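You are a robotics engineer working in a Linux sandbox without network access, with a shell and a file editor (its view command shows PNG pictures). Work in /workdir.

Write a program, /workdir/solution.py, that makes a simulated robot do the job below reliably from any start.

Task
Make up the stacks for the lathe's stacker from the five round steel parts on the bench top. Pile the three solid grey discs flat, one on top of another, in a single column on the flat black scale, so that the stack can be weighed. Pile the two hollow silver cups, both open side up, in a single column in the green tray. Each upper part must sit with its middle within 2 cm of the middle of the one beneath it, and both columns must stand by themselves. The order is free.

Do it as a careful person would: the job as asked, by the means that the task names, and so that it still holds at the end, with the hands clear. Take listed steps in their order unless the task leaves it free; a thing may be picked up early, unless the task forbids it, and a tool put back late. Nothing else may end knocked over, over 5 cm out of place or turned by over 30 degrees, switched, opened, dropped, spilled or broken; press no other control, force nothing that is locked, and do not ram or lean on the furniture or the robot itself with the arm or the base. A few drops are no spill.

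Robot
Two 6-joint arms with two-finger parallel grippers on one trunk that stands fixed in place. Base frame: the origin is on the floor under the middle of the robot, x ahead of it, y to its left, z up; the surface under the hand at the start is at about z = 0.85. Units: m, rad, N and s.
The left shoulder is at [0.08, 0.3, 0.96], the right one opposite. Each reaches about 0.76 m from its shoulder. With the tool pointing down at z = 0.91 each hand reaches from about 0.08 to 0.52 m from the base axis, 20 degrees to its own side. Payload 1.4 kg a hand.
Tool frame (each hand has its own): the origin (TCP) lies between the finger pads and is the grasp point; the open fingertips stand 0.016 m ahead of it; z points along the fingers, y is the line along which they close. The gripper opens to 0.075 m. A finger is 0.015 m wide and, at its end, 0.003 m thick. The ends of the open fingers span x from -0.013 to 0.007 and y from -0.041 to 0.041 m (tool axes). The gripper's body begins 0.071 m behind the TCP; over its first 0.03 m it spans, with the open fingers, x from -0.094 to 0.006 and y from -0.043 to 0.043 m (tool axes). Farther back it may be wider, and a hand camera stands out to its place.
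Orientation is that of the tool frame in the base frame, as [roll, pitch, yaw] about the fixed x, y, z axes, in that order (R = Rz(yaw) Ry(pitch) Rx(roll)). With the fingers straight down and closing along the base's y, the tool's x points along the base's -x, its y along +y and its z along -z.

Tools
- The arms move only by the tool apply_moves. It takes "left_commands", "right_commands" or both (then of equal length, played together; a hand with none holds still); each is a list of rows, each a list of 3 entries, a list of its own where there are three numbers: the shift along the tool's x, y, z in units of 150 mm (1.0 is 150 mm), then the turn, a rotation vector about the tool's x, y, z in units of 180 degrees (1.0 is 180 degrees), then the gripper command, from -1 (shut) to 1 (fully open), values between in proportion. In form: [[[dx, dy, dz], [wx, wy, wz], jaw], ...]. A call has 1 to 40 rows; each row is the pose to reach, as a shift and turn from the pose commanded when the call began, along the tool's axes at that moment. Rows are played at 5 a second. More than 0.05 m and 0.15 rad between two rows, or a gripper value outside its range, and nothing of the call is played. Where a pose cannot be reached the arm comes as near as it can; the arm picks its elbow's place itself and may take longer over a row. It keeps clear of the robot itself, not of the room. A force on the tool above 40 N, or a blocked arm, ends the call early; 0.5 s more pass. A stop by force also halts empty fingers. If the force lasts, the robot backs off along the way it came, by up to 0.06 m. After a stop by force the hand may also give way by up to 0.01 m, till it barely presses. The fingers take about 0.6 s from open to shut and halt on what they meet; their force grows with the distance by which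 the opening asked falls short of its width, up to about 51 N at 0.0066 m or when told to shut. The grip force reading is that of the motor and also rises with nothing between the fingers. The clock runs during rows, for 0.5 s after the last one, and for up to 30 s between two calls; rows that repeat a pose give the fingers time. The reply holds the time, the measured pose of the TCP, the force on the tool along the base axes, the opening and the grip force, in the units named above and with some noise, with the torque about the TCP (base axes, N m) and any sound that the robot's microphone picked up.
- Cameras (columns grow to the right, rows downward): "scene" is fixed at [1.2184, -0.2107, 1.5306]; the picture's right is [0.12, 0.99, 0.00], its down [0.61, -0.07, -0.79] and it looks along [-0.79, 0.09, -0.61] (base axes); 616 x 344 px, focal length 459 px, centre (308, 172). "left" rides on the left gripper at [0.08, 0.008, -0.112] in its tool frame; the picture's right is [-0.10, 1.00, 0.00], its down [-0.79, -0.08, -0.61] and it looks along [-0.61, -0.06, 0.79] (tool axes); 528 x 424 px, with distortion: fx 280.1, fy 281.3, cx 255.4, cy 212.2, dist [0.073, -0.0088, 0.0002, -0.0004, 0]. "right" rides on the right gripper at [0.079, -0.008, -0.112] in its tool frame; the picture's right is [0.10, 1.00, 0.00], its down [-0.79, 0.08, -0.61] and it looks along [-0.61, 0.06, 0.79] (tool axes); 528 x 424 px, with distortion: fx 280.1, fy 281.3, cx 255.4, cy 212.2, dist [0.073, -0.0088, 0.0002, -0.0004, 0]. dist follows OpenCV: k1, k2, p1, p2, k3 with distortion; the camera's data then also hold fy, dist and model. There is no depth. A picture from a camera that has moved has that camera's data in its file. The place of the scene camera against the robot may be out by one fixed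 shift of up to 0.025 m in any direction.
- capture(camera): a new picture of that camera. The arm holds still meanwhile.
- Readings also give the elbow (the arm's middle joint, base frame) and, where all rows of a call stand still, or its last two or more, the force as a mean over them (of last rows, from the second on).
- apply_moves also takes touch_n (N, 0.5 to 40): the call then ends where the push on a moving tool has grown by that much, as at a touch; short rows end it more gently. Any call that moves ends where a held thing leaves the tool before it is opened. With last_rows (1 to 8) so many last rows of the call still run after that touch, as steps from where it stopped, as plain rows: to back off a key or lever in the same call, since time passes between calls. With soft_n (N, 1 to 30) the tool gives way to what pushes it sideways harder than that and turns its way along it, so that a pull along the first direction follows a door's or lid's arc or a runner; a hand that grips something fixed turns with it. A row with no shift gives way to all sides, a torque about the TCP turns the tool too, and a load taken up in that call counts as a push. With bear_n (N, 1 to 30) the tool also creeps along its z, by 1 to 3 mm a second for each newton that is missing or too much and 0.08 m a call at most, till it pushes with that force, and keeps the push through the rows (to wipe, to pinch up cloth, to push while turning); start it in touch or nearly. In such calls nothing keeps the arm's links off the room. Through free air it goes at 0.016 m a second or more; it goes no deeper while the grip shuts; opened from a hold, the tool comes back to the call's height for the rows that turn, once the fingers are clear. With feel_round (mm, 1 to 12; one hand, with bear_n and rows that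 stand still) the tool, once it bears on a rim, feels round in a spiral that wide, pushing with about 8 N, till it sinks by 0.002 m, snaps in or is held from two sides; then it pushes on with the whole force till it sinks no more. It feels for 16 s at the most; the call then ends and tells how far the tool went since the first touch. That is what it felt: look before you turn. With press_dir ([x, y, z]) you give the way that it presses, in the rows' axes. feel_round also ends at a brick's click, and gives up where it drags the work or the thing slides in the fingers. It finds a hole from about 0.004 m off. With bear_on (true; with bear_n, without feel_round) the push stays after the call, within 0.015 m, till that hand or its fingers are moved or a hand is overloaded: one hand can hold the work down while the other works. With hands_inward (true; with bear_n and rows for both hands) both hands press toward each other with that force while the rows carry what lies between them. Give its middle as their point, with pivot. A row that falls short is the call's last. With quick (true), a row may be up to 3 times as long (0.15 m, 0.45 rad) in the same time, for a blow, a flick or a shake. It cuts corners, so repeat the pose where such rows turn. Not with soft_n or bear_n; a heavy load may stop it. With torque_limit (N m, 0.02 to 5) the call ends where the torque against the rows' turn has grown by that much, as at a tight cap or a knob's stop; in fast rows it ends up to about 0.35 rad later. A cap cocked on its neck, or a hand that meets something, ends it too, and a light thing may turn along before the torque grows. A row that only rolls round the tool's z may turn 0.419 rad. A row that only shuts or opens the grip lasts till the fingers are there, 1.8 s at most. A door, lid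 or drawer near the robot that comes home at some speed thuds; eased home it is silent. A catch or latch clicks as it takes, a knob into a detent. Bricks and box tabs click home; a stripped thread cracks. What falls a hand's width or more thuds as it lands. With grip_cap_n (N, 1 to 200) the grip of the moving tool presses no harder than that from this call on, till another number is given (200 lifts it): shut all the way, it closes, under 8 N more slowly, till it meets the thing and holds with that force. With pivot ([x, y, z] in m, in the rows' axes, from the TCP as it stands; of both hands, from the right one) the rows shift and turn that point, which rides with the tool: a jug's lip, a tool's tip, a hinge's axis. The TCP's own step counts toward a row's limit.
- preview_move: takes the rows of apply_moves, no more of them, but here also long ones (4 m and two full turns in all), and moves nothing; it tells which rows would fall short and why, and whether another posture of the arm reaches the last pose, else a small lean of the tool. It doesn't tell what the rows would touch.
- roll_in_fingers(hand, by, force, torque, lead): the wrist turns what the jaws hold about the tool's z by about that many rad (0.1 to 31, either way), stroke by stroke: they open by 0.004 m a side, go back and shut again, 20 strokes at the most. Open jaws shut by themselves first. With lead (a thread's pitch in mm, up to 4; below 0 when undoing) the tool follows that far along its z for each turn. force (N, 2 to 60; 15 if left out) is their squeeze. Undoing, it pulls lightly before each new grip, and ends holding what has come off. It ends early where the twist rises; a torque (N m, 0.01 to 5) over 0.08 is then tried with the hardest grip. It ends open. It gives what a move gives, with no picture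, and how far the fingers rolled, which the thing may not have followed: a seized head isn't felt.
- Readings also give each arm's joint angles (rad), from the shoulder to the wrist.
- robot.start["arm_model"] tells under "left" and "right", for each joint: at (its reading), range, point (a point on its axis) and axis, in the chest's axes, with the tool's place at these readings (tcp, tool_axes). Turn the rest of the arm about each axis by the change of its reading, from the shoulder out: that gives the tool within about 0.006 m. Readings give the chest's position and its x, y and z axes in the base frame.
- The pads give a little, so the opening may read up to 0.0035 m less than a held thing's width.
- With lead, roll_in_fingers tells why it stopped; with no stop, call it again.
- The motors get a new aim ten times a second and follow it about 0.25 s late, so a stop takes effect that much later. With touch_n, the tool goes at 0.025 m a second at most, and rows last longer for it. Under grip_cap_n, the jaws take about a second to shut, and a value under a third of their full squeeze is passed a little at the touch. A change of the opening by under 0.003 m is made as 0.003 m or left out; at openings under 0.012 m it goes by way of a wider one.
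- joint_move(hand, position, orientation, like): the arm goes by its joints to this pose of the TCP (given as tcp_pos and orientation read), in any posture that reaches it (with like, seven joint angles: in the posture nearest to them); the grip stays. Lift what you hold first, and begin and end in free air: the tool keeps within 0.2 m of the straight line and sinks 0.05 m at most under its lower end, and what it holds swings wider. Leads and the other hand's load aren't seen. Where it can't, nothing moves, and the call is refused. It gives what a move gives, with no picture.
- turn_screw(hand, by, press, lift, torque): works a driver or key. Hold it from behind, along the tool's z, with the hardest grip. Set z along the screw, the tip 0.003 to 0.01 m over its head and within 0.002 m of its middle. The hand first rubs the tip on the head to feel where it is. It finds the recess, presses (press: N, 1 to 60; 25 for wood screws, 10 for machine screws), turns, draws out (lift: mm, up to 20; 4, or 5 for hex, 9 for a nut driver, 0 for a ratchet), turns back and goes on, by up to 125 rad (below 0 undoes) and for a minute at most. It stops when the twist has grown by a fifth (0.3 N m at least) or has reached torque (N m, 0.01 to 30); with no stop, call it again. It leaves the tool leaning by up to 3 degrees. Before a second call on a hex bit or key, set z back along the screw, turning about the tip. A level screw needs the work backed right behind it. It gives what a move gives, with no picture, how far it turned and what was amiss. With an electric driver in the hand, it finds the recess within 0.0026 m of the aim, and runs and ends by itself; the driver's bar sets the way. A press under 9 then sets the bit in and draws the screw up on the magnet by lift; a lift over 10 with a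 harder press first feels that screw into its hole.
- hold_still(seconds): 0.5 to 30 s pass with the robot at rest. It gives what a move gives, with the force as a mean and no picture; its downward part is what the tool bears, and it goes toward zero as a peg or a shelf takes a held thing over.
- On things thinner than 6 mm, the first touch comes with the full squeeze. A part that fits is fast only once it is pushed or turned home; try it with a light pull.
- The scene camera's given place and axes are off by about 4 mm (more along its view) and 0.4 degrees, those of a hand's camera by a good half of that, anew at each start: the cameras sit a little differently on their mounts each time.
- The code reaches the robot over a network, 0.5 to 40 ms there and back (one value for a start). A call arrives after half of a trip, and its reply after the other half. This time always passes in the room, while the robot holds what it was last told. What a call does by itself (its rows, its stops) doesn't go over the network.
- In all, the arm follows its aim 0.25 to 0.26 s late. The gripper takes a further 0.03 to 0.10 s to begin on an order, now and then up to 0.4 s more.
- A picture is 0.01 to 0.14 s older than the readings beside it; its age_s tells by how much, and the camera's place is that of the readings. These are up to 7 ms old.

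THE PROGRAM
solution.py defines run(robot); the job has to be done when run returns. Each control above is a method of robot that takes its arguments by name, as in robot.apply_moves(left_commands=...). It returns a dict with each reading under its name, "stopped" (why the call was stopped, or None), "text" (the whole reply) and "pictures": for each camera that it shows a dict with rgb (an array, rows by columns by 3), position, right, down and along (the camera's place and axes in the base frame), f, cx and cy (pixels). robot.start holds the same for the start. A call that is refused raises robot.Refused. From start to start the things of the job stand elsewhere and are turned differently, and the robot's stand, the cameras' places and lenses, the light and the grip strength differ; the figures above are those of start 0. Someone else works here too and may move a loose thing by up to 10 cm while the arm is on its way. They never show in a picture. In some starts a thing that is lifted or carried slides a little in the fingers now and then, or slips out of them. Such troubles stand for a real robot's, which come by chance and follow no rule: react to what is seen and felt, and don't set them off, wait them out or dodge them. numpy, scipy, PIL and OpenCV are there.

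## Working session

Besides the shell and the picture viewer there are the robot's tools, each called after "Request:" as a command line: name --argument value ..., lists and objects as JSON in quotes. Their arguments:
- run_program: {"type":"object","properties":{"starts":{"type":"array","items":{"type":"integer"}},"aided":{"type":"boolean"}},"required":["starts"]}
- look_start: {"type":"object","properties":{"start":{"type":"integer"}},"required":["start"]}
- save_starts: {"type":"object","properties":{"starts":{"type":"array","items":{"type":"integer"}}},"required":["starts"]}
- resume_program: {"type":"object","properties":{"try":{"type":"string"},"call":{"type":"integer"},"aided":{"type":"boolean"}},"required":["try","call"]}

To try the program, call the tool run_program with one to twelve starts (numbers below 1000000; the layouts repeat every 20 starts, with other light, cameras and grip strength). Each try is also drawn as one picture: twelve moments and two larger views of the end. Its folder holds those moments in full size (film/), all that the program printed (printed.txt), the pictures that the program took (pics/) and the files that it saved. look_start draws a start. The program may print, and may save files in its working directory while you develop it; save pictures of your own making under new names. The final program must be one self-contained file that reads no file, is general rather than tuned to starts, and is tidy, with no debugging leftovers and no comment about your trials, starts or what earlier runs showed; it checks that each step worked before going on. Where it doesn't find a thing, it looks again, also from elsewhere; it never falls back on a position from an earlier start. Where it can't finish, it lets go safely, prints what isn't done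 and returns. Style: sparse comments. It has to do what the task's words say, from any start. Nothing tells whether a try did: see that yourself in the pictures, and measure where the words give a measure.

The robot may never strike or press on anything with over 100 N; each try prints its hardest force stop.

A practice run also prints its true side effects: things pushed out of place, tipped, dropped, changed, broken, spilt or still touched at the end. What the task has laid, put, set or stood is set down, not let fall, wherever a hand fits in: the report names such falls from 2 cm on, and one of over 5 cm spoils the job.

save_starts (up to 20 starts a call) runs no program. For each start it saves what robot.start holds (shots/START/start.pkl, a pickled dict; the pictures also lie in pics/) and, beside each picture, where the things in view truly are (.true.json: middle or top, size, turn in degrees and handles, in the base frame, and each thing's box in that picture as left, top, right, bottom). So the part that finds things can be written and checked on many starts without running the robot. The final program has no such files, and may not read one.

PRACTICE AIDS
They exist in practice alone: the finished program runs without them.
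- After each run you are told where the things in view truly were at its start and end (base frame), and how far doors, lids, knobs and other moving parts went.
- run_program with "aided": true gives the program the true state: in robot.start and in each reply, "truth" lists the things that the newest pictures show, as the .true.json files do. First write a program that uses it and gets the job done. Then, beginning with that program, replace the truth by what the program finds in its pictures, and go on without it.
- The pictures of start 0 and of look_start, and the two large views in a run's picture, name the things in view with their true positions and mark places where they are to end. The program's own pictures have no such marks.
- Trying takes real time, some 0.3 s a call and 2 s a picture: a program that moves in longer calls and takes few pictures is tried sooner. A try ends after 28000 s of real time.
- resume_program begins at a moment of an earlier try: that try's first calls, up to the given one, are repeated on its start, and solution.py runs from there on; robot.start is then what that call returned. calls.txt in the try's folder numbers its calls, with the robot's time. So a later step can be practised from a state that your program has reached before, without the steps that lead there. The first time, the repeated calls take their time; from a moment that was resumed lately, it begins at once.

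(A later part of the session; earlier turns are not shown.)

```bash
cd /workdir; ls; wc -l arm.py vis.py job.py; tail -60 runs/021_start27/trace.txt
```

```text
arm.py
arm_old.py
build.py
collect.py
dev.py
drops.py
job.py
kin.py
mkdrop.sh
pics
runs
sheet.py
shots
solution.py
start0
tracing.py
v
vis.py
  195 arm.py
  310 vis.py
  532 job.py
 1037 total
     mv r [0.519, -0.215, 0.997] err [2.0, -0.0, 1.0] rot 0 load 0.0 q2 0.71
    #426 capture right [([0.508, -0.518, 0.867], 0)]
     mv r [0.452, -0.076, 0.997] err [0.0, 1.0, -0.0] rot 0 load 0.0 q2 0.75
    #428 capture right [([0.508, -0.518, 0.867], 0)]
  fallen []
  near [0.66, -0.08, 0.877] (True,): None
     mv r [0.6, -0.265, 0.997] err [-1.0, 1.0, -1.0] rot 0 load 0.0 q2 0.93
    #430 capture right [([0.508, -0.518, 0.867], 0)]
     mv r [0.521, -0.351, 0.997] err [1.0, 1.0, 0.0] rot 0 load 0.0 q2 0.77
    #432 capture right [([0.508, -0.518, 0.867], 0)]
     mv r [0.496, -0.194, 0.997] err [-1.0, 0.0, -0.0] rot 0 load 0.0 q2 0.80
    #434 capture right [([0.508, -0.518, 0.867], 0)]
  fallen []
  near [0.68, -0.26, 0.877] (True,): None
     mv r [0.371, -0.252, 0.997] err [-1.0, -1.0, -1.0] rot 0 load 0.0 q2 1.62
    #436 capture right [([0.508, -0.518, 0.867], 0)]
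     mv r [0.404, -0.305, 0.997] err [1.0, -1.0, -0.0] rot 0 load 0.0 q2 1.47
    #438 capture right [([0.508, -0.518, 0.867], 0), ([0.461, 0.716, 0.013], 180)]
     mv r [0.386, -0.192, 0.997] err [1.0, 0.0, -0.0] rot 0 load 0.0 q2 1.42
    #440 capture right [([0.508, -0.518, 0.867], 0)]
  fallen []
  near [0.45, -0.24, 0.877] (True,): None
     mv r [0.375, -0.413, 1.047] err [0.0, 1.0, -2.0] rot 0 load 0.0 q2 1.29
    #442 capture right [([0.508, -0.518, 0.867], 0)]
     mv r [0.378, -0.475, 0.997] err [1.0, 1.0, 0.0] rot 0 load 0.0 q2 1.38
    #444 capture right [([0.508, -0.518, 0.867], 0), ([0.461, 0.716, 0.013], 180)]
     mv r [0.417, -0.367, 0.997] err [-0.0, -0.0, 1.0] rot 0 load 0.0 q2 1.30
    #446 capture right [([0.508, -0.518, 0.867], 0)]
  fallen ['cup [0.497, -0.503, 0.887] tilt 8 s0.52']
  near [0.45, -0.44, 0.877] (True,): None
     mv r [0.583, -0.439, 0.997] err [-1.0, 0.0, 2.0] rot 0 load 0.0 q2 0.93
    #448 capture right [([0.508, -0.518, 0.867], 0)]
     mv r [0.426, -0.47, 1.047] err [2.0, -1.0, 0.0] rot 1 load 0.0 q2 0.95
    #450 capture right [([0.508, -0.518, 0.867], 0), ([0.461, 0.716, 0.013], 180)]
     mv r [0.507, -0.339, 0.997] err [-1.0, -0.0, -1.0] rot 1 load 0.0 q2 0.79
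    #452 capture right [([0.508, -0.518, 0.867], 0)]
  fallen []
  near [0.66, -0.46, 0.877] (True,): None
     mv r [0.442, 0.065, 0.997] err [-1.0, -2.0, -2.0] rot 0 load 0.0 q2 1.05
    #454 capture right [([0.508, -0.518, 0.867], 0)]
     mv r [0.498, -0.08, 0.997] err [1.0, -0.0, 1.0] rot 0 load 0.0 q2 0.79
    #456 capture right [([0.508, -0.518, 0.867], 0)]
     mv r [0.326, 0.064, 0.997] err [-1.0, 0.0, -0.0] rot 0 load 0.0 q2 0.78
    #458 capture right [([0.508, -0.518, 0.867], 0)]
  fallen []
  near [0.5, 0.12, 0.877] (True,): None
     mv r [0.24, -0.32, 1.04] err [0.0, 1.0, 4.0] rot 0 load 0.0 q2 1.85
    #461 capture scene [([0.533, 0.018, 0.882], 0), ([0.529, 0.018, 0.91], 0), ([0.527, 0.019, 0.938], 0), ([0.508, -0.518, 0.867], 0)]
 survey [] [('scale', [0.532, 0.012], 0.8), ('tray', [0.499, -0.532], 0.73)]
     mv r [0.438, -0.476, 1.0] err [-1.0, -1.0, -0.0] rot 1 load 0.0 q2 0.98
    #463 capture right [([0.508, -0.518, 0.867], 0)]
   spot cup [0.505, -0.508, 0.881] tilt 1 s0.64 d [-6.0, 2.0, 1.0]
   spot cup [0.507, -0.509, 0.878] tilt 1 s0.62 d [-4.0, 1.0, -1.0]
     mv r [0.24, -0.32, 1.04] err [-2.0, 0.0, -1.0] rot 0 load 0.0 q2 1.88
     mv l [0.453, 0.05, 1.073] err [1.0, -0.0, -1.0] rot 0 load 0.0 q2 0.90
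    #467 capture left [([0.533, 0.018, 0.882], 0), ([0.529, 0.018, 0.91], 0), ([0.527, 0.019, 0.938], 0)]
   spot disc [0.519, 0.004, 0.949] tilt 1 s0.58 d [-2.0, -3.0, -4.0]
   spot disc [0.519, 0.004, 0.949] tilt 1 s0.58 d [-2.0, -3.0, -4.0]
     mv l [0.24, 0.32, 1.04] err [-2.0, 1.0, 0.0] rot 1 load 0.0 q2 1.85
Not done: 1 cup(s) not stacked on the tray
```

```bash
cd /workdir; cat arm.py
```

```text
import numpy as np
from scipy.spatial.transform import Rotation

UP = np.array([0.0, 0.0, 1.0])
JOINTS = [0, 1, 3, 4, 5, 6]
FRICTION = np.array([0.004, 0.012, 0.009, 0.008, 0.005, 0.005])
SOFTNESS = np.array([0.0, 1 / 80, 1 / 80, 1 / 12, 1 / 12, 1 / 12])


class Trouble(Exception):
    pass


def unit(v):
    return v / np.linalg.norm(v, axis=-1, keepdims=True)


def flat(v):
    return v * [1, 1, 0]


def apart(a, b):
    return np.linalg.norm(flat(a - b), axis=-1)


def turn(v):
    return Rotation.from_rotvec(v).as_matrix()


def turn_of(R):
    return Rotation.from_matrix(R).as_rotvec()


def hand_axes(heading, tilt):
    """Fingers closing level, pointing down but for a tilt toward the heading."""
    c, s, C, S = np.cos(heading), np.sin(heading), np.cos(tilt), np.sin(tilt)
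    return np.array([[-C * c, -C * s, -S], [-s, c, 0], [S * c, S * s, -C]]).T


class Arm:
    """Steers one soft arm by its joints, ahead of friction and sag.

    p and R are the tool's pose as read, put right by the offset and twist that the hand camera has shown.
    """

    def __init__(self, robot, name):
        self.robot, self.name = robot, name
        model, chest = robot.start["arm_model"][name], np.array(robot.start["chest position"])
        self.at = np.array(model["at"])[JOINTS]
        self.points = np.array(model["point"])[JOINTS] + chest
        self.axes = unit(np.array(model["axis"])[JOINTS])
        self.limits = np.array(model["range"])[JOINTS].T
        self.tcp = np.array(model["tcp"]) + chest
        self.tool = turn(turn_of(np.array(model["tool_axes"]).T))
        self.offset, self.twist = np.zeros(3), np.eye(3)
        self.jaw, self.load, self.bias, self.friction = 1.0, 0.0, np.zeros(6), FRICTION
        self.read(robot.start)
        self.command = self.q.copy()

    @property
    def p(self):
        return self.read_p + self.offset

    @property
    def R(self):
        return self.read_R @ self.twist

    def read(self, reply):
        self.read_p = np.array(reply[self.name + "_tcp_pos"])
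        self.read_R = Rotation.from_euler("xyz", reply[self.name + "_orientation"]).as_matrix()
        self.opening = reply[self.name + "_opening"]
        self.q = self.ik(self.read_p, self.read_R, np.array(reply[self.name + "_joint angles"])[JOINTS])[0]

    def call(self, control, **arguments):
        try:
            reply = control(**arguments)
        except self.robot.Refused as refusal:
            raise Trouble(str(refusal))
        self.read(reply)
        return reply["stopped"]

    def fk(self, q):
        R, t, axes, points = np.eye(3), np.zeros(3), [], []
        for Q, axis, point in zip(turn(self.axes * (q - self.at)[:, None]), self.axes, self.points):
            axes.append(R @ axis)
            points.append(R @ point + t)
            t, R = t + R @ (point - Q @ point), R @ Q
        p = R @ self.tcp + t
        return p, R @ self.tool, np.vstack([np.cross(axes, p - np.array(points)).T, np.array(axes).T])

    def ik(self, p, R, q):
        q = np.array(q, float)
        weight = np.array([1, 1, 1, 0.1, 0.1, 0.1])
        for _ in range(20):
            at, axes, J = self.fk(q)
            e, J = np.r_[p - at, turn_of(R @ axes.T)] * weight, J * weight[:, None]
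            if np.abs(e).max() < 1e-5:
                break
            step = np.linalg.solve(J.T @ J + 1e-6 * np.eye(6), J.T @ e)
            q += step * min(1.0, 0.4 / np.abs(step).max())
            q[2] = max(q[2], 0.3)
        return q, np.abs(e).max() < 1e-3

    def bearing(self, p):
        return np.arctan2(*(p - self.points[0])[1::-1])

    def covers(self, p):
        return apart(p, self.points[0]) < 0.76 and abs(self.bearing(p)) < 1.1

    def strain(self, p, R):
        """Zero for an easy pose; grows toward a straight elbow, the joints' limits and a load held far out."""
        q, reached = self.ik(p - self.offset, R @ self.twist.T, [0.0, 0.5, 1.2, 0.9, 1.57, 0.0])
        room = np.minimum(q - self.limits[0], self.limits[1] - q).min()
        if not reached or room < 0.02:
            return np.inf
        excess = np.array([(0.85 - q[2]) / 0.1, (0.15 - room) / 0.05, (self.load * apart(p, self.points[1]) - 3.2) / 0.1])
        return np.sum(np.maximum(excess, 0) ** 2)

    def sag(self, q, load):
        return -load * SOFTNESS * self.fk(q)[2][2]

    def play(self, commands):
        path = [self.command]
        for q in commands:
            (p, R, _), (at, axes, _) = self.fk(path[-1]), self.fk(q)
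            pieces = int(max(np.linalg.norm(at - p) / 0.04, np.linalg.norm(turn_of(R.T @ axes)) / 0.12)) + 1
            path += list(np.linspace(path[-1], q, pieces + 1)[1:])
        for first in range(1, len(path), 40):
            p, R, _ = self.fk(self.command)
            rows = [[(R.T @ (at - p) / 0.15).tolist(), (turn_of(R.T @ axes) / np.pi).tolist(), self.jaw]
                    for at, axes, _ in map(self.fk, path[first:first + 40])]
            stopped = self.call(self.robot.apply_moves, **{self.name + "_commands": rows})
            self.command = path[first + len(rows) - 1]
            if stopped:
                self.load = self.load if self.holds() else 0.0
                self.command = self.q - self.sag(self.q, self.load)
                self.jump(*self.fk(self.command)[:2])
                raise Trouble(stopped)

    def move(self, p, R, step=0.025, load=None, learn=True):
        """Goes straight to a pose while the weight borne changes to load. Learn only in free air."""
        load = self.load if load is None else load
        shift, spin = p - self.p, turn_of(R @ self.R.T)
        goal, reached = self.ik(self.read_p + shift, turn(spin) @ self.read_R, self.q)
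        if not reached or goal[2] < min(0.45, self.q[2] - 0.02):
            raise Trouble("a pose is out of reach")
        angle = max(np.linalg.norm(spin), np.abs(goal - self.q).max())
        n = 2 + int(1.4 * max(np.linalg.norm(shift) / step, angle / 0.09, abs(load - self.load) / 1.3))
        q, commands = self.q, []
        lead = self.command - q + self.sag(q, self.load) + self.bias
        for t in np.sin(np.arange(1, n + 1) / n * np.pi / 2) ** 2:
            new = self.ik(self.read_p + t * shift, turn(t * spin) @ self.read_R, q)[0]
            way = np.clip((new - q) / 0.001, -1, 1)
            lead += np.abs(way) * (np.sign(way) * self.friction - lead)
            q = new
            command = q + lead - self.bias - self.sag(q, self.load + t * (load - self.load))
            commands.append(np.clip(command, self.limits[0] + 0.02, self.limits[1] - 0.02))
        before, self.load = self.q, load
        self.play(commands + commands[-1:])
        if learn and self.q[2] > 0.65:
            lag = self.q - self.command - self.sag(self.q, load) - self.bias
            sliding = (np.abs(self.q - before) > 0.004) & (lead * np.sign(way) > 0.9 * self.friction)
            error = np.where(sliding, lag + lead, lag - np.clip(lag, -self.friction, self.friction))
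            self.bias = np.clip(self.bias + 0.6 * error, -0.06, 0.06)
            self.friction = np.clip(self.friction - 0.2 * sliding * np.sign(way) * error, 0.3 * FRICTION, 1.5 * FRICTION)

    def near(self, p, R, tolerance):
        """Whether the tool is at this pose, above all along the line on which the fingers close."""
        error = np.abs((p - self.p) @ R)
        return error[1] < tolerance and error.max() < 1.6 * tolerance and np.linalg.norm(turn_of(R.T @ self.R)) < 0.12

    def settle(self, p, R):
        bias = self.bias
        for _ in range(3):
            self.move(p, R, 0.015)
            if self.p[2] > p[2] + 0.02:
                self.bias = bias
                raise Trouble("something is in the hand's way")
            if np.abs(p - self.p).max() < 0.0025:
                break

    def jump(self, p, R):
        """Goes by joint_move, which also makes the commanded pose known again."""
        angles = Rotation.from_matrix(R).as_euler("xyz")
        q = self.ik(p, R, self.q)[0]
        self.call(self.robot.joint_move, hand=self.name, position=p.tolist(), orientation=angles.tolist(),
                  like=np.insert(q, 2, 0.0).tolist())
        self.command, self.bias = q, np.zeros(6)

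    def grip(self, jaw):
        self.jaw = jaw
        self.play([self.command] * 6)

    def holds(self):
        return self.jaw < 0 and self.opening > 0.02
```

```bash
cd /workdir; cat job.py
```

```text
from contextlib import suppress
from vis import *

COUNT = {"cup": 2, "disc": 3}
WEIGHT = {"cup": 2.8, "disc": 6.1}
HAND = {"cup": "right", "disc": "left"}
BOX_OF = {"cup": "tray", "disc": "scale"}
SURE_MATCH = {"cup": 0.42, "disc": 0.5}
SWEEP = {"cup": [(0.45, -0.05), (0.66, -0.08), (0.68, -0.26), (0.45, -0.24), (0.45, -0.44), (0.66, -0.46), (0.5, 0.12)],
         "disc": [(0.45, 0.22), (0.66, 0.2), (0.68, 0.38), (0.45, 0.42), (0.45, 0.02), (0.64, 0.02), (0.45, -0.15)]}
# Outer edges of the open hand and its camera, in tool axes.
HAND_EDGES = [[(0.007, 0.041, 0.016), (0.005, 0.047, -0.015), (0.0, 0.066, -0.071)],
              [(-0.013, 0.041, 0.016), (-0.025, 0.047, -0.015), (-0.094, 0.066, -0.071)],
              [(0.0, 0.02, -0.075), (0.03, 0.005, -0.115), (0.095, 0.015, -0.107)]]
HAND_POINTS = np.vstack([np.linspace(a, b, 8) * [1, side, 1] for side in (-1, 1)
                         for edge in HAND_EDGES for a, b in zip(edge, edge[1:])])
CAMERA = np.array([0.08, 0.0, -0.112])
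GRIP_DEPTH = 0.003
TILTS = (0.0, 1.02)


def grip_point(part):
    upper = part.reversed() if part.lean > 2.1 else part
    return upper.top - GRIP_DEPTH * upper.axis


def level_tilt(grip):
    """The tilt of the hand at which the held part is level, and the nearest that the hand can take."""
    tilt = np.arctan2(-grip.axis[0], -grip.axis[2])
    return tilt, np.clip(tilt, *TILTS)


class Job:
    def __init__(self, robot):
        self.robot = robot
        self.arms = {name: Arm(robot, name) for name in ("left", "right")}
        self.columns = {kind: [] for kind in COUNT}
        self.boxes, self.loose, self.shift = {}, [], np.zeros(3)
        self.held, self.on_its_side = None, None
        # Places: to look at next, where a part may have tumbled, where a grasp failed, where a part was taken from.
        self.hints, self.mishaps, self.failures, self.vacant = [], [], [], []

    # Seeing

    def picture(self, arm):
        picture = self.robot.capture(camera=arm.name)["pictures"][arm.name]
        return View(picture, arm.offset, arm.read_p, arm.R @ arm.read_R.T)

    def floor(self, point):
        levels = [BENCH + BOX_FLOOR[box.kind] for box in self.boxes.values() if box.outside(point) < 0]
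        levels += [part.top[2] for column in self.columns.values() for part in column if apart(part.top, point) < RADIUS]
        return max(levels, default=BENCH)

    def survey(self):
        """Maps the bench with the scene camera."""
        for arm in self.arms.values():
            self.park(arm)
        view = View(self.robot.capture(camera="scene")["pictures"]["scene"], self.shift)
        middle, reach = np.array([0.56, 0.0, BENCH]), (0.24, 0.58, 0.002)
        for kind in BOX_TOP:
            box = find_box(view, kind, middle, reach, np.radians(np.arange(0, 180, 6)))
            if box and box.score > 0.42:
                self.boxes[kind] = box
        stacked = [part.top for column in self.columns.values() for part in column]
        self.loose = []
        for part in find_parts(view, "disc", middle + HEIGHT["disc"] * UP, reach, lean=0.01, count=16):
            ray = (part.top - view.eye) / (part.top - view.eye)[2]
            if part.score > 0.35 and all(apart(top, part.top + ray * (top - part.top)[2]) > 0.055 for top in stacked):
                part.kind = "cup" if hollowness(view, part) > 0.08 else "disc"
                part.top += ray * (self.floor(part.top) - BENCH)
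                if all(abs(box.outside(part.top)) > 0.022 for box in self.boxes.values()):
                    self.loose.append(part)
        best = self.loose[:sum(COUNT.values()) - len(stacked)]
        if len(best) + len(stacked) == sum(COUNT.values()):
            for rank, part in enumerate(sorted(best, key=lambda part: -hollowness(view, part))):
                part.kind = "cup" if rank + len(self.columns["cup"]) < COUNT["cup"] else "disc"

    def rebase(self, by):
        """Shifts all that the scene camera gave, to agree with a hand camera."""
        self.shift = self.shift + flat(by)
        for part in self.loose:
            part.top = part.top + flat(by)
        for box in self.boxes.values():
            box.foot = box.foot + flat(by)

    def calibrate(self, arm, view, part):
        """A part that lies flat shows how far the hand's readings are off. Gives the part as it then stands."""
        twist, before, first = np.cross(part.axis @ arm.R, arm.read_R[2]), arm.R, not arm.offset.any()
        if part.lean > 0.19 or np.linalg.norm(twist) > 0.17:
            return part
        arm.twist = turn(twist if first else (twist + turn_of(arm.twist)) / 2)
        eye, top = arm.p + (np.array([view.eye, part.top]) - arm.p) @ before @ arm.R.T
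        short = self.floor(top) + HEIGHT[part.kind] - top[2]
        if np.linalg.norm(top - arm.p) > 0.09:
            # From afar, the distance is less sure than the height of the hand.
            top += (top - eye) / (top - eye)[2] * (short if short > -0.012 else 0)
        elif abs(arm.offset[2] + short) < 0.03 and (first or abs(short) < 0.022):
            arm.offset, top = arm.offset + short * UP, top + short * UP
        return Part(part.kind, top, UP, part.score)

    def look_at(self, arm, point, swing=0.0):
        heading = arm.bearing(point) + swing
        ahead = np.array([np.cos(heading), np.sin(heading), 0])
        point = np.r_[point[:2], max(point[2], BENCH + HEIGHT["cup"])]
        poses = [(point + 0.12 * UP - back * ahead, hand_axes(heading, tilt))
                 for back in (0.08, 0.13, 0.2) for tilt in np.radians([14, 22, 30, 38])]
        p, R = next((pose for pose in poses if arm.strain(*pose) < 1), poses[5])
        arm.move(self.reachable(arm, p + self.overlook(p, R, point) * UP, R), R, 0.035)
        return self.picture(arm)

    def to_fetch(self, arm, part):
        stacked = any(apart(part.middle, column[-1].top) < 0.04 and part.middle[2] < column[-1].top[2]
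                      for column in self.columns.values() if column)
        return not stacked and arm.covers(part.top) and sum(apart(part.middle, p) < 0.02 for p in self.failures) < 4

    def loose_near(self, arm, kind, point, thorough=False):
        """The nearest loose part of this kind. A thorough search, from three sides, also finds it fallen over."""
        views = [self.look_at(arm, point)]
        parts = [identify(views[0], part) for part in find_parts(views[0], kind, point, (0.11, 0.11, 0.03), UP, 0.06, 10)
                 if part.score > SURE_MATCH[kind] and self.to_fetch(arm, part)]
        parts = sorted((part for part in parts if part.kind == kind and part.lean < 1), key=lambda part: apart(part.top, point))
        if parts and (not thorough or apart(parts[0].top, point) < 0.05 and parts[0].lean < 0.19):
            return self.calibrate(arm, views[0], parts[0])
        if thorough:
            views += [self.look_at(arm, point, swing) for swing in (0.8, -0.8)]
            parts = [part for part in find_fallen(views, OTHER_FACE[kind], point)
                     if part.kind == kind and self.to_fetch(arm, part)] or parts
        return min(parts, key=lambda part: apart(part.middle, point), default=None)

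    def places_to_look(self, arm, kind):
        """Each with whether to search it thoroughly."""
        while self.hints:
            yield self.hints.pop(0)
        self.survey()
        box = self.boxes.get(BOX_OF[kind])
        yield from ((part.top, True) for part in self.loose if box and box.outside(part.top) < 0 and part.score > 0.45)
        likely = [part for part in self.loose if part.kind == kind][:COUNT[kind] - len(self.columns[kind])]
        mapped = sorted(self.loose, key=lambda part: (part not in likely, apart(part.top, arm.points[0])))
        places = [part.top for part in mapped] + [np.array([x, y, BENCH + HEIGHT[kind]]) for x, y in SWEEP[kind]]
        yield from ((place, False) for place in places)
        yield from ((place, True) for place in self.mishaps[:-3:-1] + places)

    def find_loose(self, arm, kind):
        part, self.on_its_side = self.on_its_side, None
        if part and part.kind == kind:
            return part
        for place, thorough in self.places_to_look(arm, kind):
            part = arm.covers(place) and self.loose_near(arm, kind, place, thorough)
            if part and apart(part.middle, place) > 0.05:
                part = self.loose_near(arm, kind, grip_point(part), thorough)
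            if part:
                return part
        return None

    def find_container(self, arm, kind):
        """Looks for the scale or tray with the hand camera, where the scene camera did not show it."""
        for x, y in SWEEP[kind]:
            point = np.array([x, y, BENCH])
            box = find_box(self.look_at(arm, point + 0.1 * UP), BOX_OF[kind], point, (0.13, 0.13, 0.01),
                           np.radians(np.arange(0, 180, 4)))
            if box and box.score > 0.5:
                self.boxes[box.kind] = box
                return
        raise Trouble(f"the {BOX_OF[kind]} is not to be seen")

    # Planning

    def obstacles(self, points, own):
        """For each thing around, how far the points lie beside it, and its top. The hand works at own."""
        parts = self.loose + [column[-1] for column in self.columns.values() if column]
        for part in parts:
            if apart(part.top, own) > 0.045:
                yield apart(points, part.top) - RADIUS, part.top[2]
        for box in self.boxes.values():
            beside = box.outside(points)
            if box.kind == "tray" and box.outside(own) < 0:
                beside = np.abs(beside - 0.015) - 0.018
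            yield beside, BENCH + BOX_TOP[box.kind]

    def clearance(self, p, R):
        points = p + HAND_POINTS @ R.T + 0.008 * (HAND_POINTS[:, 2:] > -0.03) * UP
        gap = points[:, 2].min() - BENCH
        for beside, top in self.obstacles(points, p):
            above = points[:, 2] - top
            outside = np.hypot(np.maximum(beside, 0), np.maximum(above, 0))
            gap = min(gap, (outside + np.minimum(np.maximum(beside, above), 0)).min())
        return gap

    def best_heading(self, arm, p, tilt, axis=UP):
        """The cost and the axes of the best way to hold the hand at p, with this tilt against the axis."""
        bearing, options = arm.bearing(p), []
        frame = turn(np.arccos(np.clip(axis[2], -1, 1)) * unit(np.cross(UP, axis) + [1e-9, 0, 0]))
        for swing in np.radians(np.arange(-180, 180, 15)):
            R = frame @ hand_axes(bearing + swing, tilt)
            askew = np.arccos(np.clip(R[:, 1] @ hand_axes(bearing, 0)[:, 1], -1, 1))
            if askew < 1.6:
                options.append(((max(0.0, 0.016 - self.clearance(p, R)) / 0.004) ** 2 + (askew / 0.6) ** 2, R))
        best = (np.inf, hand_axes(bearing, tilt))
        for cost, R in sorted(options, key=lambda option: option[0]):
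            if cost < best[0]:
                best = min(best, (cost + arm.strain(p + 0.045 * UP, R), R), key=lambda option: option[0])
        return best

    def base(self, kind):
        """The middle of the face on which the next part is to stand."""
        if self.columns[kind]:
            return self.columns[kind][-1].top
        box = self.boxes[BOX_OF[kind]]
        # Far out, the hand would tilt so much that its camera met the tray's rim.
        inward = flat(self.arms[HAND[kind]].points[0] - box.foot)
        inward = unit(inward) * np.clip(np.linalg.norm(inward) - 0.565, 0, 0.025)
        return flat(box.foot) + inward + (BENCH + BOX_FLOOR[box.kind]) * UP

    def plan(self, arm, part):
        """The hand's axes for the grasp. One tilt against the part has to suit both ends of its way."""
        release = self.base(part.kind) + (HEIGHT[part.kind] - GRIP_DEPTH) * UP
        tilts, regrasp = (np.arange(-178, 180, 4), 8) if part.lean > 0.19 else (np.arange(6, 60, 4), 40)
        options = []
        for tilt in np.radians(tilts):
            cost, R = self.best_heading(arm, grip_point(part), tilt, part.axis)
            cost += min(self.best_heading(arm, release, tilt)[0] if TILTS[0] < tilt < TILTS[1] else np.inf, regrasp)
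            options.append((cost + min(((tilt - 0.4) / 0.4) ** 2, 7.5 * abs(tilt)), R))
        cost, R = min(options, key=lambda option: option[0])
        if not np.isfinite(cost):
            raise Trouble(f"a {part.kind} is out of reach")
        return R

    def free_places(self, arm):
        """Clear places on the bench: where parts stood, and level with the scale's front, near the shoulders."""
        places = list(self.vacant)
        if len(self.boxes) == 2:
            x, y, _ = self.boxes["scale"].foot
            places += [np.array([x - 0.09, side, BENCH]) for side in np.linspace(y, self.boxes["tray"].foot[1], 14)]
        return [place for place in places
                if arm.covers(place) and all(beside > 0.06 for beside, _ in self.obstacles(place, np.zeros(3)))]

    def reachable(self, arm, p, R):
        """p, drawn toward the shoulder as far as the arm needs."""
        inward = unit(flat(arm.points[0] - p))
        return next((p + d * inward for d in np.arange(0, 0.18, 0.005) if arm.strain(p + d * inward, R) < 5), p)

    def overlook(self, p, R, top):
        """How much higher the hand has to be for its camera to see a part over the tray's rim."""
        if "tray" not in self.boxes:
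            return 0.0
        share, foot = np.linspace(0.05, 1, 60), top - 0.03 * UP
        line = foot + share[:, None] * (p + R @ CAMERA - foot)
        at_rim = np.abs(self.boxes["tray"].outside(line)) < 0.005
        return min(0.05, np.max((BENCH + BOX_TOP["tray"] - line[at_rim, 2]) / share[at_rim], initial=0.0))

    def over(self, arm, part, R):
        """Where the hand has the part in view, with the fingers just above it."""
        p = grip_point(part) + (0.042 + RADIUS * np.sin(part.lean)) * (UP - R[2, 1] * R[:, 1])
        return self.reachable(arm, p + self.overlook(p, R, grip_point(part)) * UP, R)

    # Acting

    def rise(self, arm, height, learn=True):
        if arm.p[2] < height - 0.005:
            arm.move(self.reachable(arm, flat(arm.p) + height * UP, arm.R), arm.R, 0.012, learn=learn)

    def lift(self, arm, kind):
        """Takes up the weight. Far out, the arm only manages that while it draws in."""
        outward = flat(arm.p - arm.points[1])
        draw = np.clip(np.linalg.norm(outward) - 3.3 / WEIGHT[kind], 0, 0.025)
        arm.move(arm.p + 0.017 * UP - draw * unit(outward), arm.R, 0.006, WEIGHT[kind], learn=False)

    def park(self, arm):
        home = np.array([0.24, 0.32 if arm.name == "left" else -0.32, 1.04])
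        if np.linalg.norm(arm.read_p - home) > 0.03:
            self.rise(arm, 0.99)
            arm.move(home, hand_axes(0, 0.25), 0.035, learn=False)
            arm.jump(home, hand_axes(0, 0.25))

    def sight(self, arm, part, reach):
        view = self.picture(arm)
        seen = spot(view, part, reach)
        if not seen or apart(seen.top, part.top) > 1.5 * reach:
            self.hints.append((grip_point(part), part.lean > 0.19))
            raise Trouble(f"the {part.kind} is not where it was")
        return self.calibrate(arm, view, seen)

    def approach(self, arm, part):
        """Brings the open fingers round the part, steering by the hand camera. Gives the part as last seen."""
        R = self.plan(arm, part)
        for _ in range(5):
            arm.settle(self.over(arm, part, R), R)
            part = self.sight(arm, part, 0.025)
            if arm.strain(grip_point(part) + 0.045 * UP, R) > 9 or abs(R[:, 1] @ part.axis) > 0.1:
                R = self.plan(arm, part)
            if arm.near(self.over(arm, part, R), R, 0.006):
                break
        else:
            raise Trouble(f"the hand does not get over the {part.kind}")
        for _ in range(4):
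            arm.move(grip_point(part), R, 0.01, learn=False)
            if not self.overlook(arm.p, arm.R, grip_point(part)):
                part = self.sight(arm, part, 0.008)
            if arm.near(grip_point(part), R, 0.004):
                return part
        raise Trouble(f"the fingers do not get round the {part.kind}")

    def grasp(self, arm, part):
        mapped = min(self.loose, key=lambda other: apart(other.top, part.top), default=None)
        if mapped and apart(mapped.top - self.shift, part.top) < 0.04 and part.lean < 0.19:
            self.rebase(part.top - mapped.top)
        self.failures.append(part.middle)
        part = self.approach(arm, part)
        arm.grip(-1.0)
        if abs(arm.opening - 2 * RADIUS) > 0.007:
            arm.grip(1.0)
            self.suspect(part.middle)
            raise Trouble(f"the grip on the {part.kind} is wrong")
        self.failures.pop()
        self.loose = [other for other in self.loose if apart(other.top, part.top) > 0.045]
        if all(box.outside(part.top) > RADIUS for box in self.boxes.values()):
            self.vacant.append(flat(part.top) + BENCH * UP)
        self.held = Part(part.kind, (part.top - arm.p) @ arm.R * [1, 0, 1], unit(part.axis @ arm.R * [1, 0, 1]))

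    def carry(self, arm, base, tilt):
        """Brings the held part to just above base, no higher than the things on the way ask. Gives the hand's axes."""
        now, then = self.held.moved(0, arm.R), self.held.moved(0, hand_axes(0, tilt))
        hang = 0.035 * min(abs(now.lean - then.lean), 1) - now.lowest
        R = self.best_heading(arm, base - then.lowest * UP, tilt)[1]
        line = np.linspace(arm.p, base, 12)
        tops = [top for beside, top in self.obstacles(line, base) if beside.min() < 0.12]
        low = max(tops + [BENCH + 0.02]) + 0.022 + hang
        high = max(low, base[2] + 0.035 + hang)
        goal = flat(base - R @ self.held.middle) + high * UP
        share = 1 - 0.11 / max(apart(goal, arm.p), 0.11)
        self.rise(arm, low if share > 0.3 else high)
        if share > 0.3 and high > low + 0.01:
            between = turn(share * turn_of(R @ arm.R.T)) @ arm.R
            arm.move(self.reachable(arm, flat(arm.p + share * (goal - arm.p)) + high * UP, between), between)
        arm.move(self.reachable(arm, goal, R), R)
        return R

    def measure_grip(self, arm, view):
        """Finds where the held part sits now, in tool axes, and blanks it out of the view."""
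        held = self.held.moved(arm.p, arm.R)
        held = spot(view, held, 0.012, 0.1) or held
        view.hide(part_outline(held.kind, held.top, held.axis, view.eye, 24)[0])
        self.held = held.moved(-arm.p @ arm.R, arm.R.T)
        return held

    def measure_base(self, view, kind):
        column, box = self.columns[kind], self.boxes[BOX_OF[kind]]
        if column:
            top = spot(view, column[-1], (0.035, 0.035, 0.008)) or spot(view, column[-1], (0.11, 0.11, 0.008))
            if not top:
                raise Trouble(f"the {kind} column is not where it stood")
            column[-1] = Part(kind, top.top, UP)
        else:
            seen = find_box(view, box.kind, flat(box.foot) + BENCH * UP, (0.06, 0.06, 0.006),
                            box.yaw + np.radians([-4, 0, 4]), trust=4.0)
            if not seen or seen.score < FAIR_MATCH[box.kind]:
                raise Trouble(f"the {box.kind} is not where it stood")
            self.rebase(seen.foot - box.foot)
        return self.base(kind)

    def set_down(self, arm, base, R):
        """Lowers the held part until base bears it, and lets go."""
        held = self.held.moved(0, R)
        goal = base - flat(held.middle) - held.lowest * UP
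        arm.settle(goal + 0.016 * UP, R)
        arm.move(goal + 0.003 * UP, R, 0.005, learn=False)
        for load in (0.0, -1.3, -2.6, -3.9):
            height = arm.p[2]
            arm.move(arm.p, arm.R, load=load, learn=False)
            if load and height - arm.p[2] < 0.002:
                break
        if abs(arm.p[2] - goal[2]) > 0.016:
            raise Trouble(f"the {held.kind} does not come to rest at the right height")
        arm.move(arm.p, arm.R, load=0.0, learn=False)
        arm.grip(1.0)
        self.held = None
        self.rise(arm, arm.p[2] + 0.042, learn=False)

    def stack(self, arm, part):
        kind = part.kind
        self.grasp(arm, part)
        self.lift(arm, kind)
        base = self.base(kind)
        for _ in range(3):
            if np.ptp(level_tilt(self.held)) > 0.1:
                raise Trouble(f"the {kind} has to be laid flat first")
            R = self.carry(arm, base, level_tilt(self.held)[1])
            if self.columns[kind]:
                self.rise(arm, arm.p[2] + self.overlook(arm.p, R, base))
            view = self.picture(arm)
            held = self.measure_grip(arm, view)
            base = self.measure_base(view, kind)
            if apart(base, held.middle) < 0.02 and held.lean < 0.06:
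                break
        placed = Part(kind, base + HEIGHT[kind] * UP, UP)
        self.hints = [(placed.top, True)]
        self.set_down(arm, base, R)
        self.rise(arm, arm.p[2] + self.overlook(arm.p, R, placed.top))
        seen = self.stands(self.picture(arm), placed) or self.stands(self.look_at(arm, placed.top), placed)
        if not seen:
            raise Trouble(f"the {kind} does not sit as it should")
        self.hints = []
        self.columns[kind].append(seen)

    def stands(self, view, part):
        """The part as the view shows it, if it stands flat in its place."""
        seen = spot(view, part, (0.025, 0.025, 0.012))
        if seen and apart(seen.top, part.top) < 0.013 and abs(seen.top[2] - part.top[2]) < 0.015 and seen.lean < 0.14:
            return Part(part.kind, seen.top, UP)
        return None

    def audit(self, arm, kind):
        """Strikes from the column's record what no longer stands in its place."""
        column = self.columns[kind]
        view = self.look_at(arm, column[-1].top) if column else None
        while column:
            seen = spot(view, column[-1], (0.03, 0.03, 0.035))
            if seen and seen.top[2] > column[-1].top[2] + 0.016:
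                self.hints.append((seen.top, False))
                break
            if self.stands(view, column[-1]):
                break
            self.suspect(column.pop().top)

    def suspect(self, point):
        self.mishaps.append(flat(point) + (self.floor(point) + HEIGHT["disc"]) * UP)
        self.hints.append((self.mishaps[-1], True))

    def put_back(self, arm):
        """Sets the held part on the bench: upright if the hand can turn it so far, else on its side, else as it was."""
        places, options = self.free_places(arm) or [flat(arm.p) + self.floor(arm.p) * UP], []
        for tilt in np.radians(np.arange(-54, 59, 4)):
            held = self.held.moved(0, hand_axes(0, tilt))
            quarters = round(2 * held.lean / np.pi)
            cost = (0, 30, 45)[quarters] + ((held.lean - quarters * np.pi / 2) / 0.12) ** 2
            options += [(cost + self.best_heading(arm, place - held.lowest * UP, tilt)[0] + 5 * apart(place, arm.p), place, tilt)
                        for place in places if cost < 60]
        _, place, tilt = min(options, key=lambda option: option[0])
        if arm.load < 1:
            self.lift(arm, self.held.kind)
        R = self.carry(arm, place, tilt)
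        laid = self.held.moved(0, R)
        self.set_down(arm, place, R)
        self.suspect(place)
        if abs(laid.axis[2]) < 0.35:
            axis = unit(flat(laid.axis))
            self.on_its_side = Part(laid.kind, place + RADIUS * UP + HEIGHT[laid.kind] / 2 * axis, axis)

    def recover(self, arm, kind):
        """Ends with the hand open, empty and raised; a part still held goes back onto the bench."""
        was_held = self.held
        if was_held and arm.holds():
            with suppress(Trouble):
                self.put_back(arm)
        if self.held:
            self.suspect(arm.p)
        self.let_go(arm)
        if was_held:
            self.audit(arm, kind)

    def let_go(self, arm):
        """What is still held is first lowered, in short steps, until something bears it."""
        height = np.inf
        while arm.holds() and BENCH + 0.01 < arm.p[2] < height - 0.003:
            height = arm.p[2]
            arm.move(arm.p - 0.01 * UP, arm.R, learn=False)
        arm.load, self.held = 0.0, None
        if arm.jaw < 1:
            arm.grip(1.0)
        self.rise(arm, 0.98)

    def build(self, kind):
        arm, column = self.arms[HAND[kind]], self.columns[kind]
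        for _ in range(COUNT[kind] + 8):
            if len(column) == COUNT[kind]:
                break
            try:
                part = self.find_loose(arm, kind)
                if not part:
                    break
                if BOX_OF[kind] in self.boxes:
                    self.stack(arm, part)
                else:
                    self.hints.append((part.top, False))
                    self.find_container(arm, kind)
            except Trouble as trouble:
                print(f"Trying again: {trouble}")
                try:
                    self.recover(arm, kind)
                except Trouble:
                    self.let_go(arm)
        self.hints = []
        self.park(arm)

    def verify(self):
        """Looks at both columns again, and for parts left on the bench."""
        self.survey()
        for kind, column in self.columns.items():
            arm = self.arms[HAND[kind]]
            self.audit(arm, kind)
            left = [part.top for part in self.loose if part.score > 0.42 and arm.covers(part.top)]
            if len(column) == COUNT[kind] and any(self.loose_near(arm, kind, top) for top in left):
                column.pop()
            self.hints = []
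            self.park(arm)

    def work(self):
        for arm in self.arms.values():
            self.rise(arm, 0.975, learn=False)
            self.park(arm)
        for _ in range(3):
            for kind in COUNT:
                self.build(kind)
            self.verify()
            if not self.missing():
                break

    def missing(self):
        return [f"{COUNT[kind] - len(column)} {kind}(s) not stacked on the {BOX_OF[kind]}"
                for kind, column in self.columns.items() if len(column) < COUNT[kind]]


def run(robot):
    job = Job(robot)
    try:
        job.work()
    except Trouble as trouble:
        print(f"Giving up: {trouble}")
        for arm in job.arms.values():
            with suppress(Trouble):
                job.let_go(arm)
    print("Not done: " + "; ".join(job.missing()) if job.missing() else "Both columns stand.")
```

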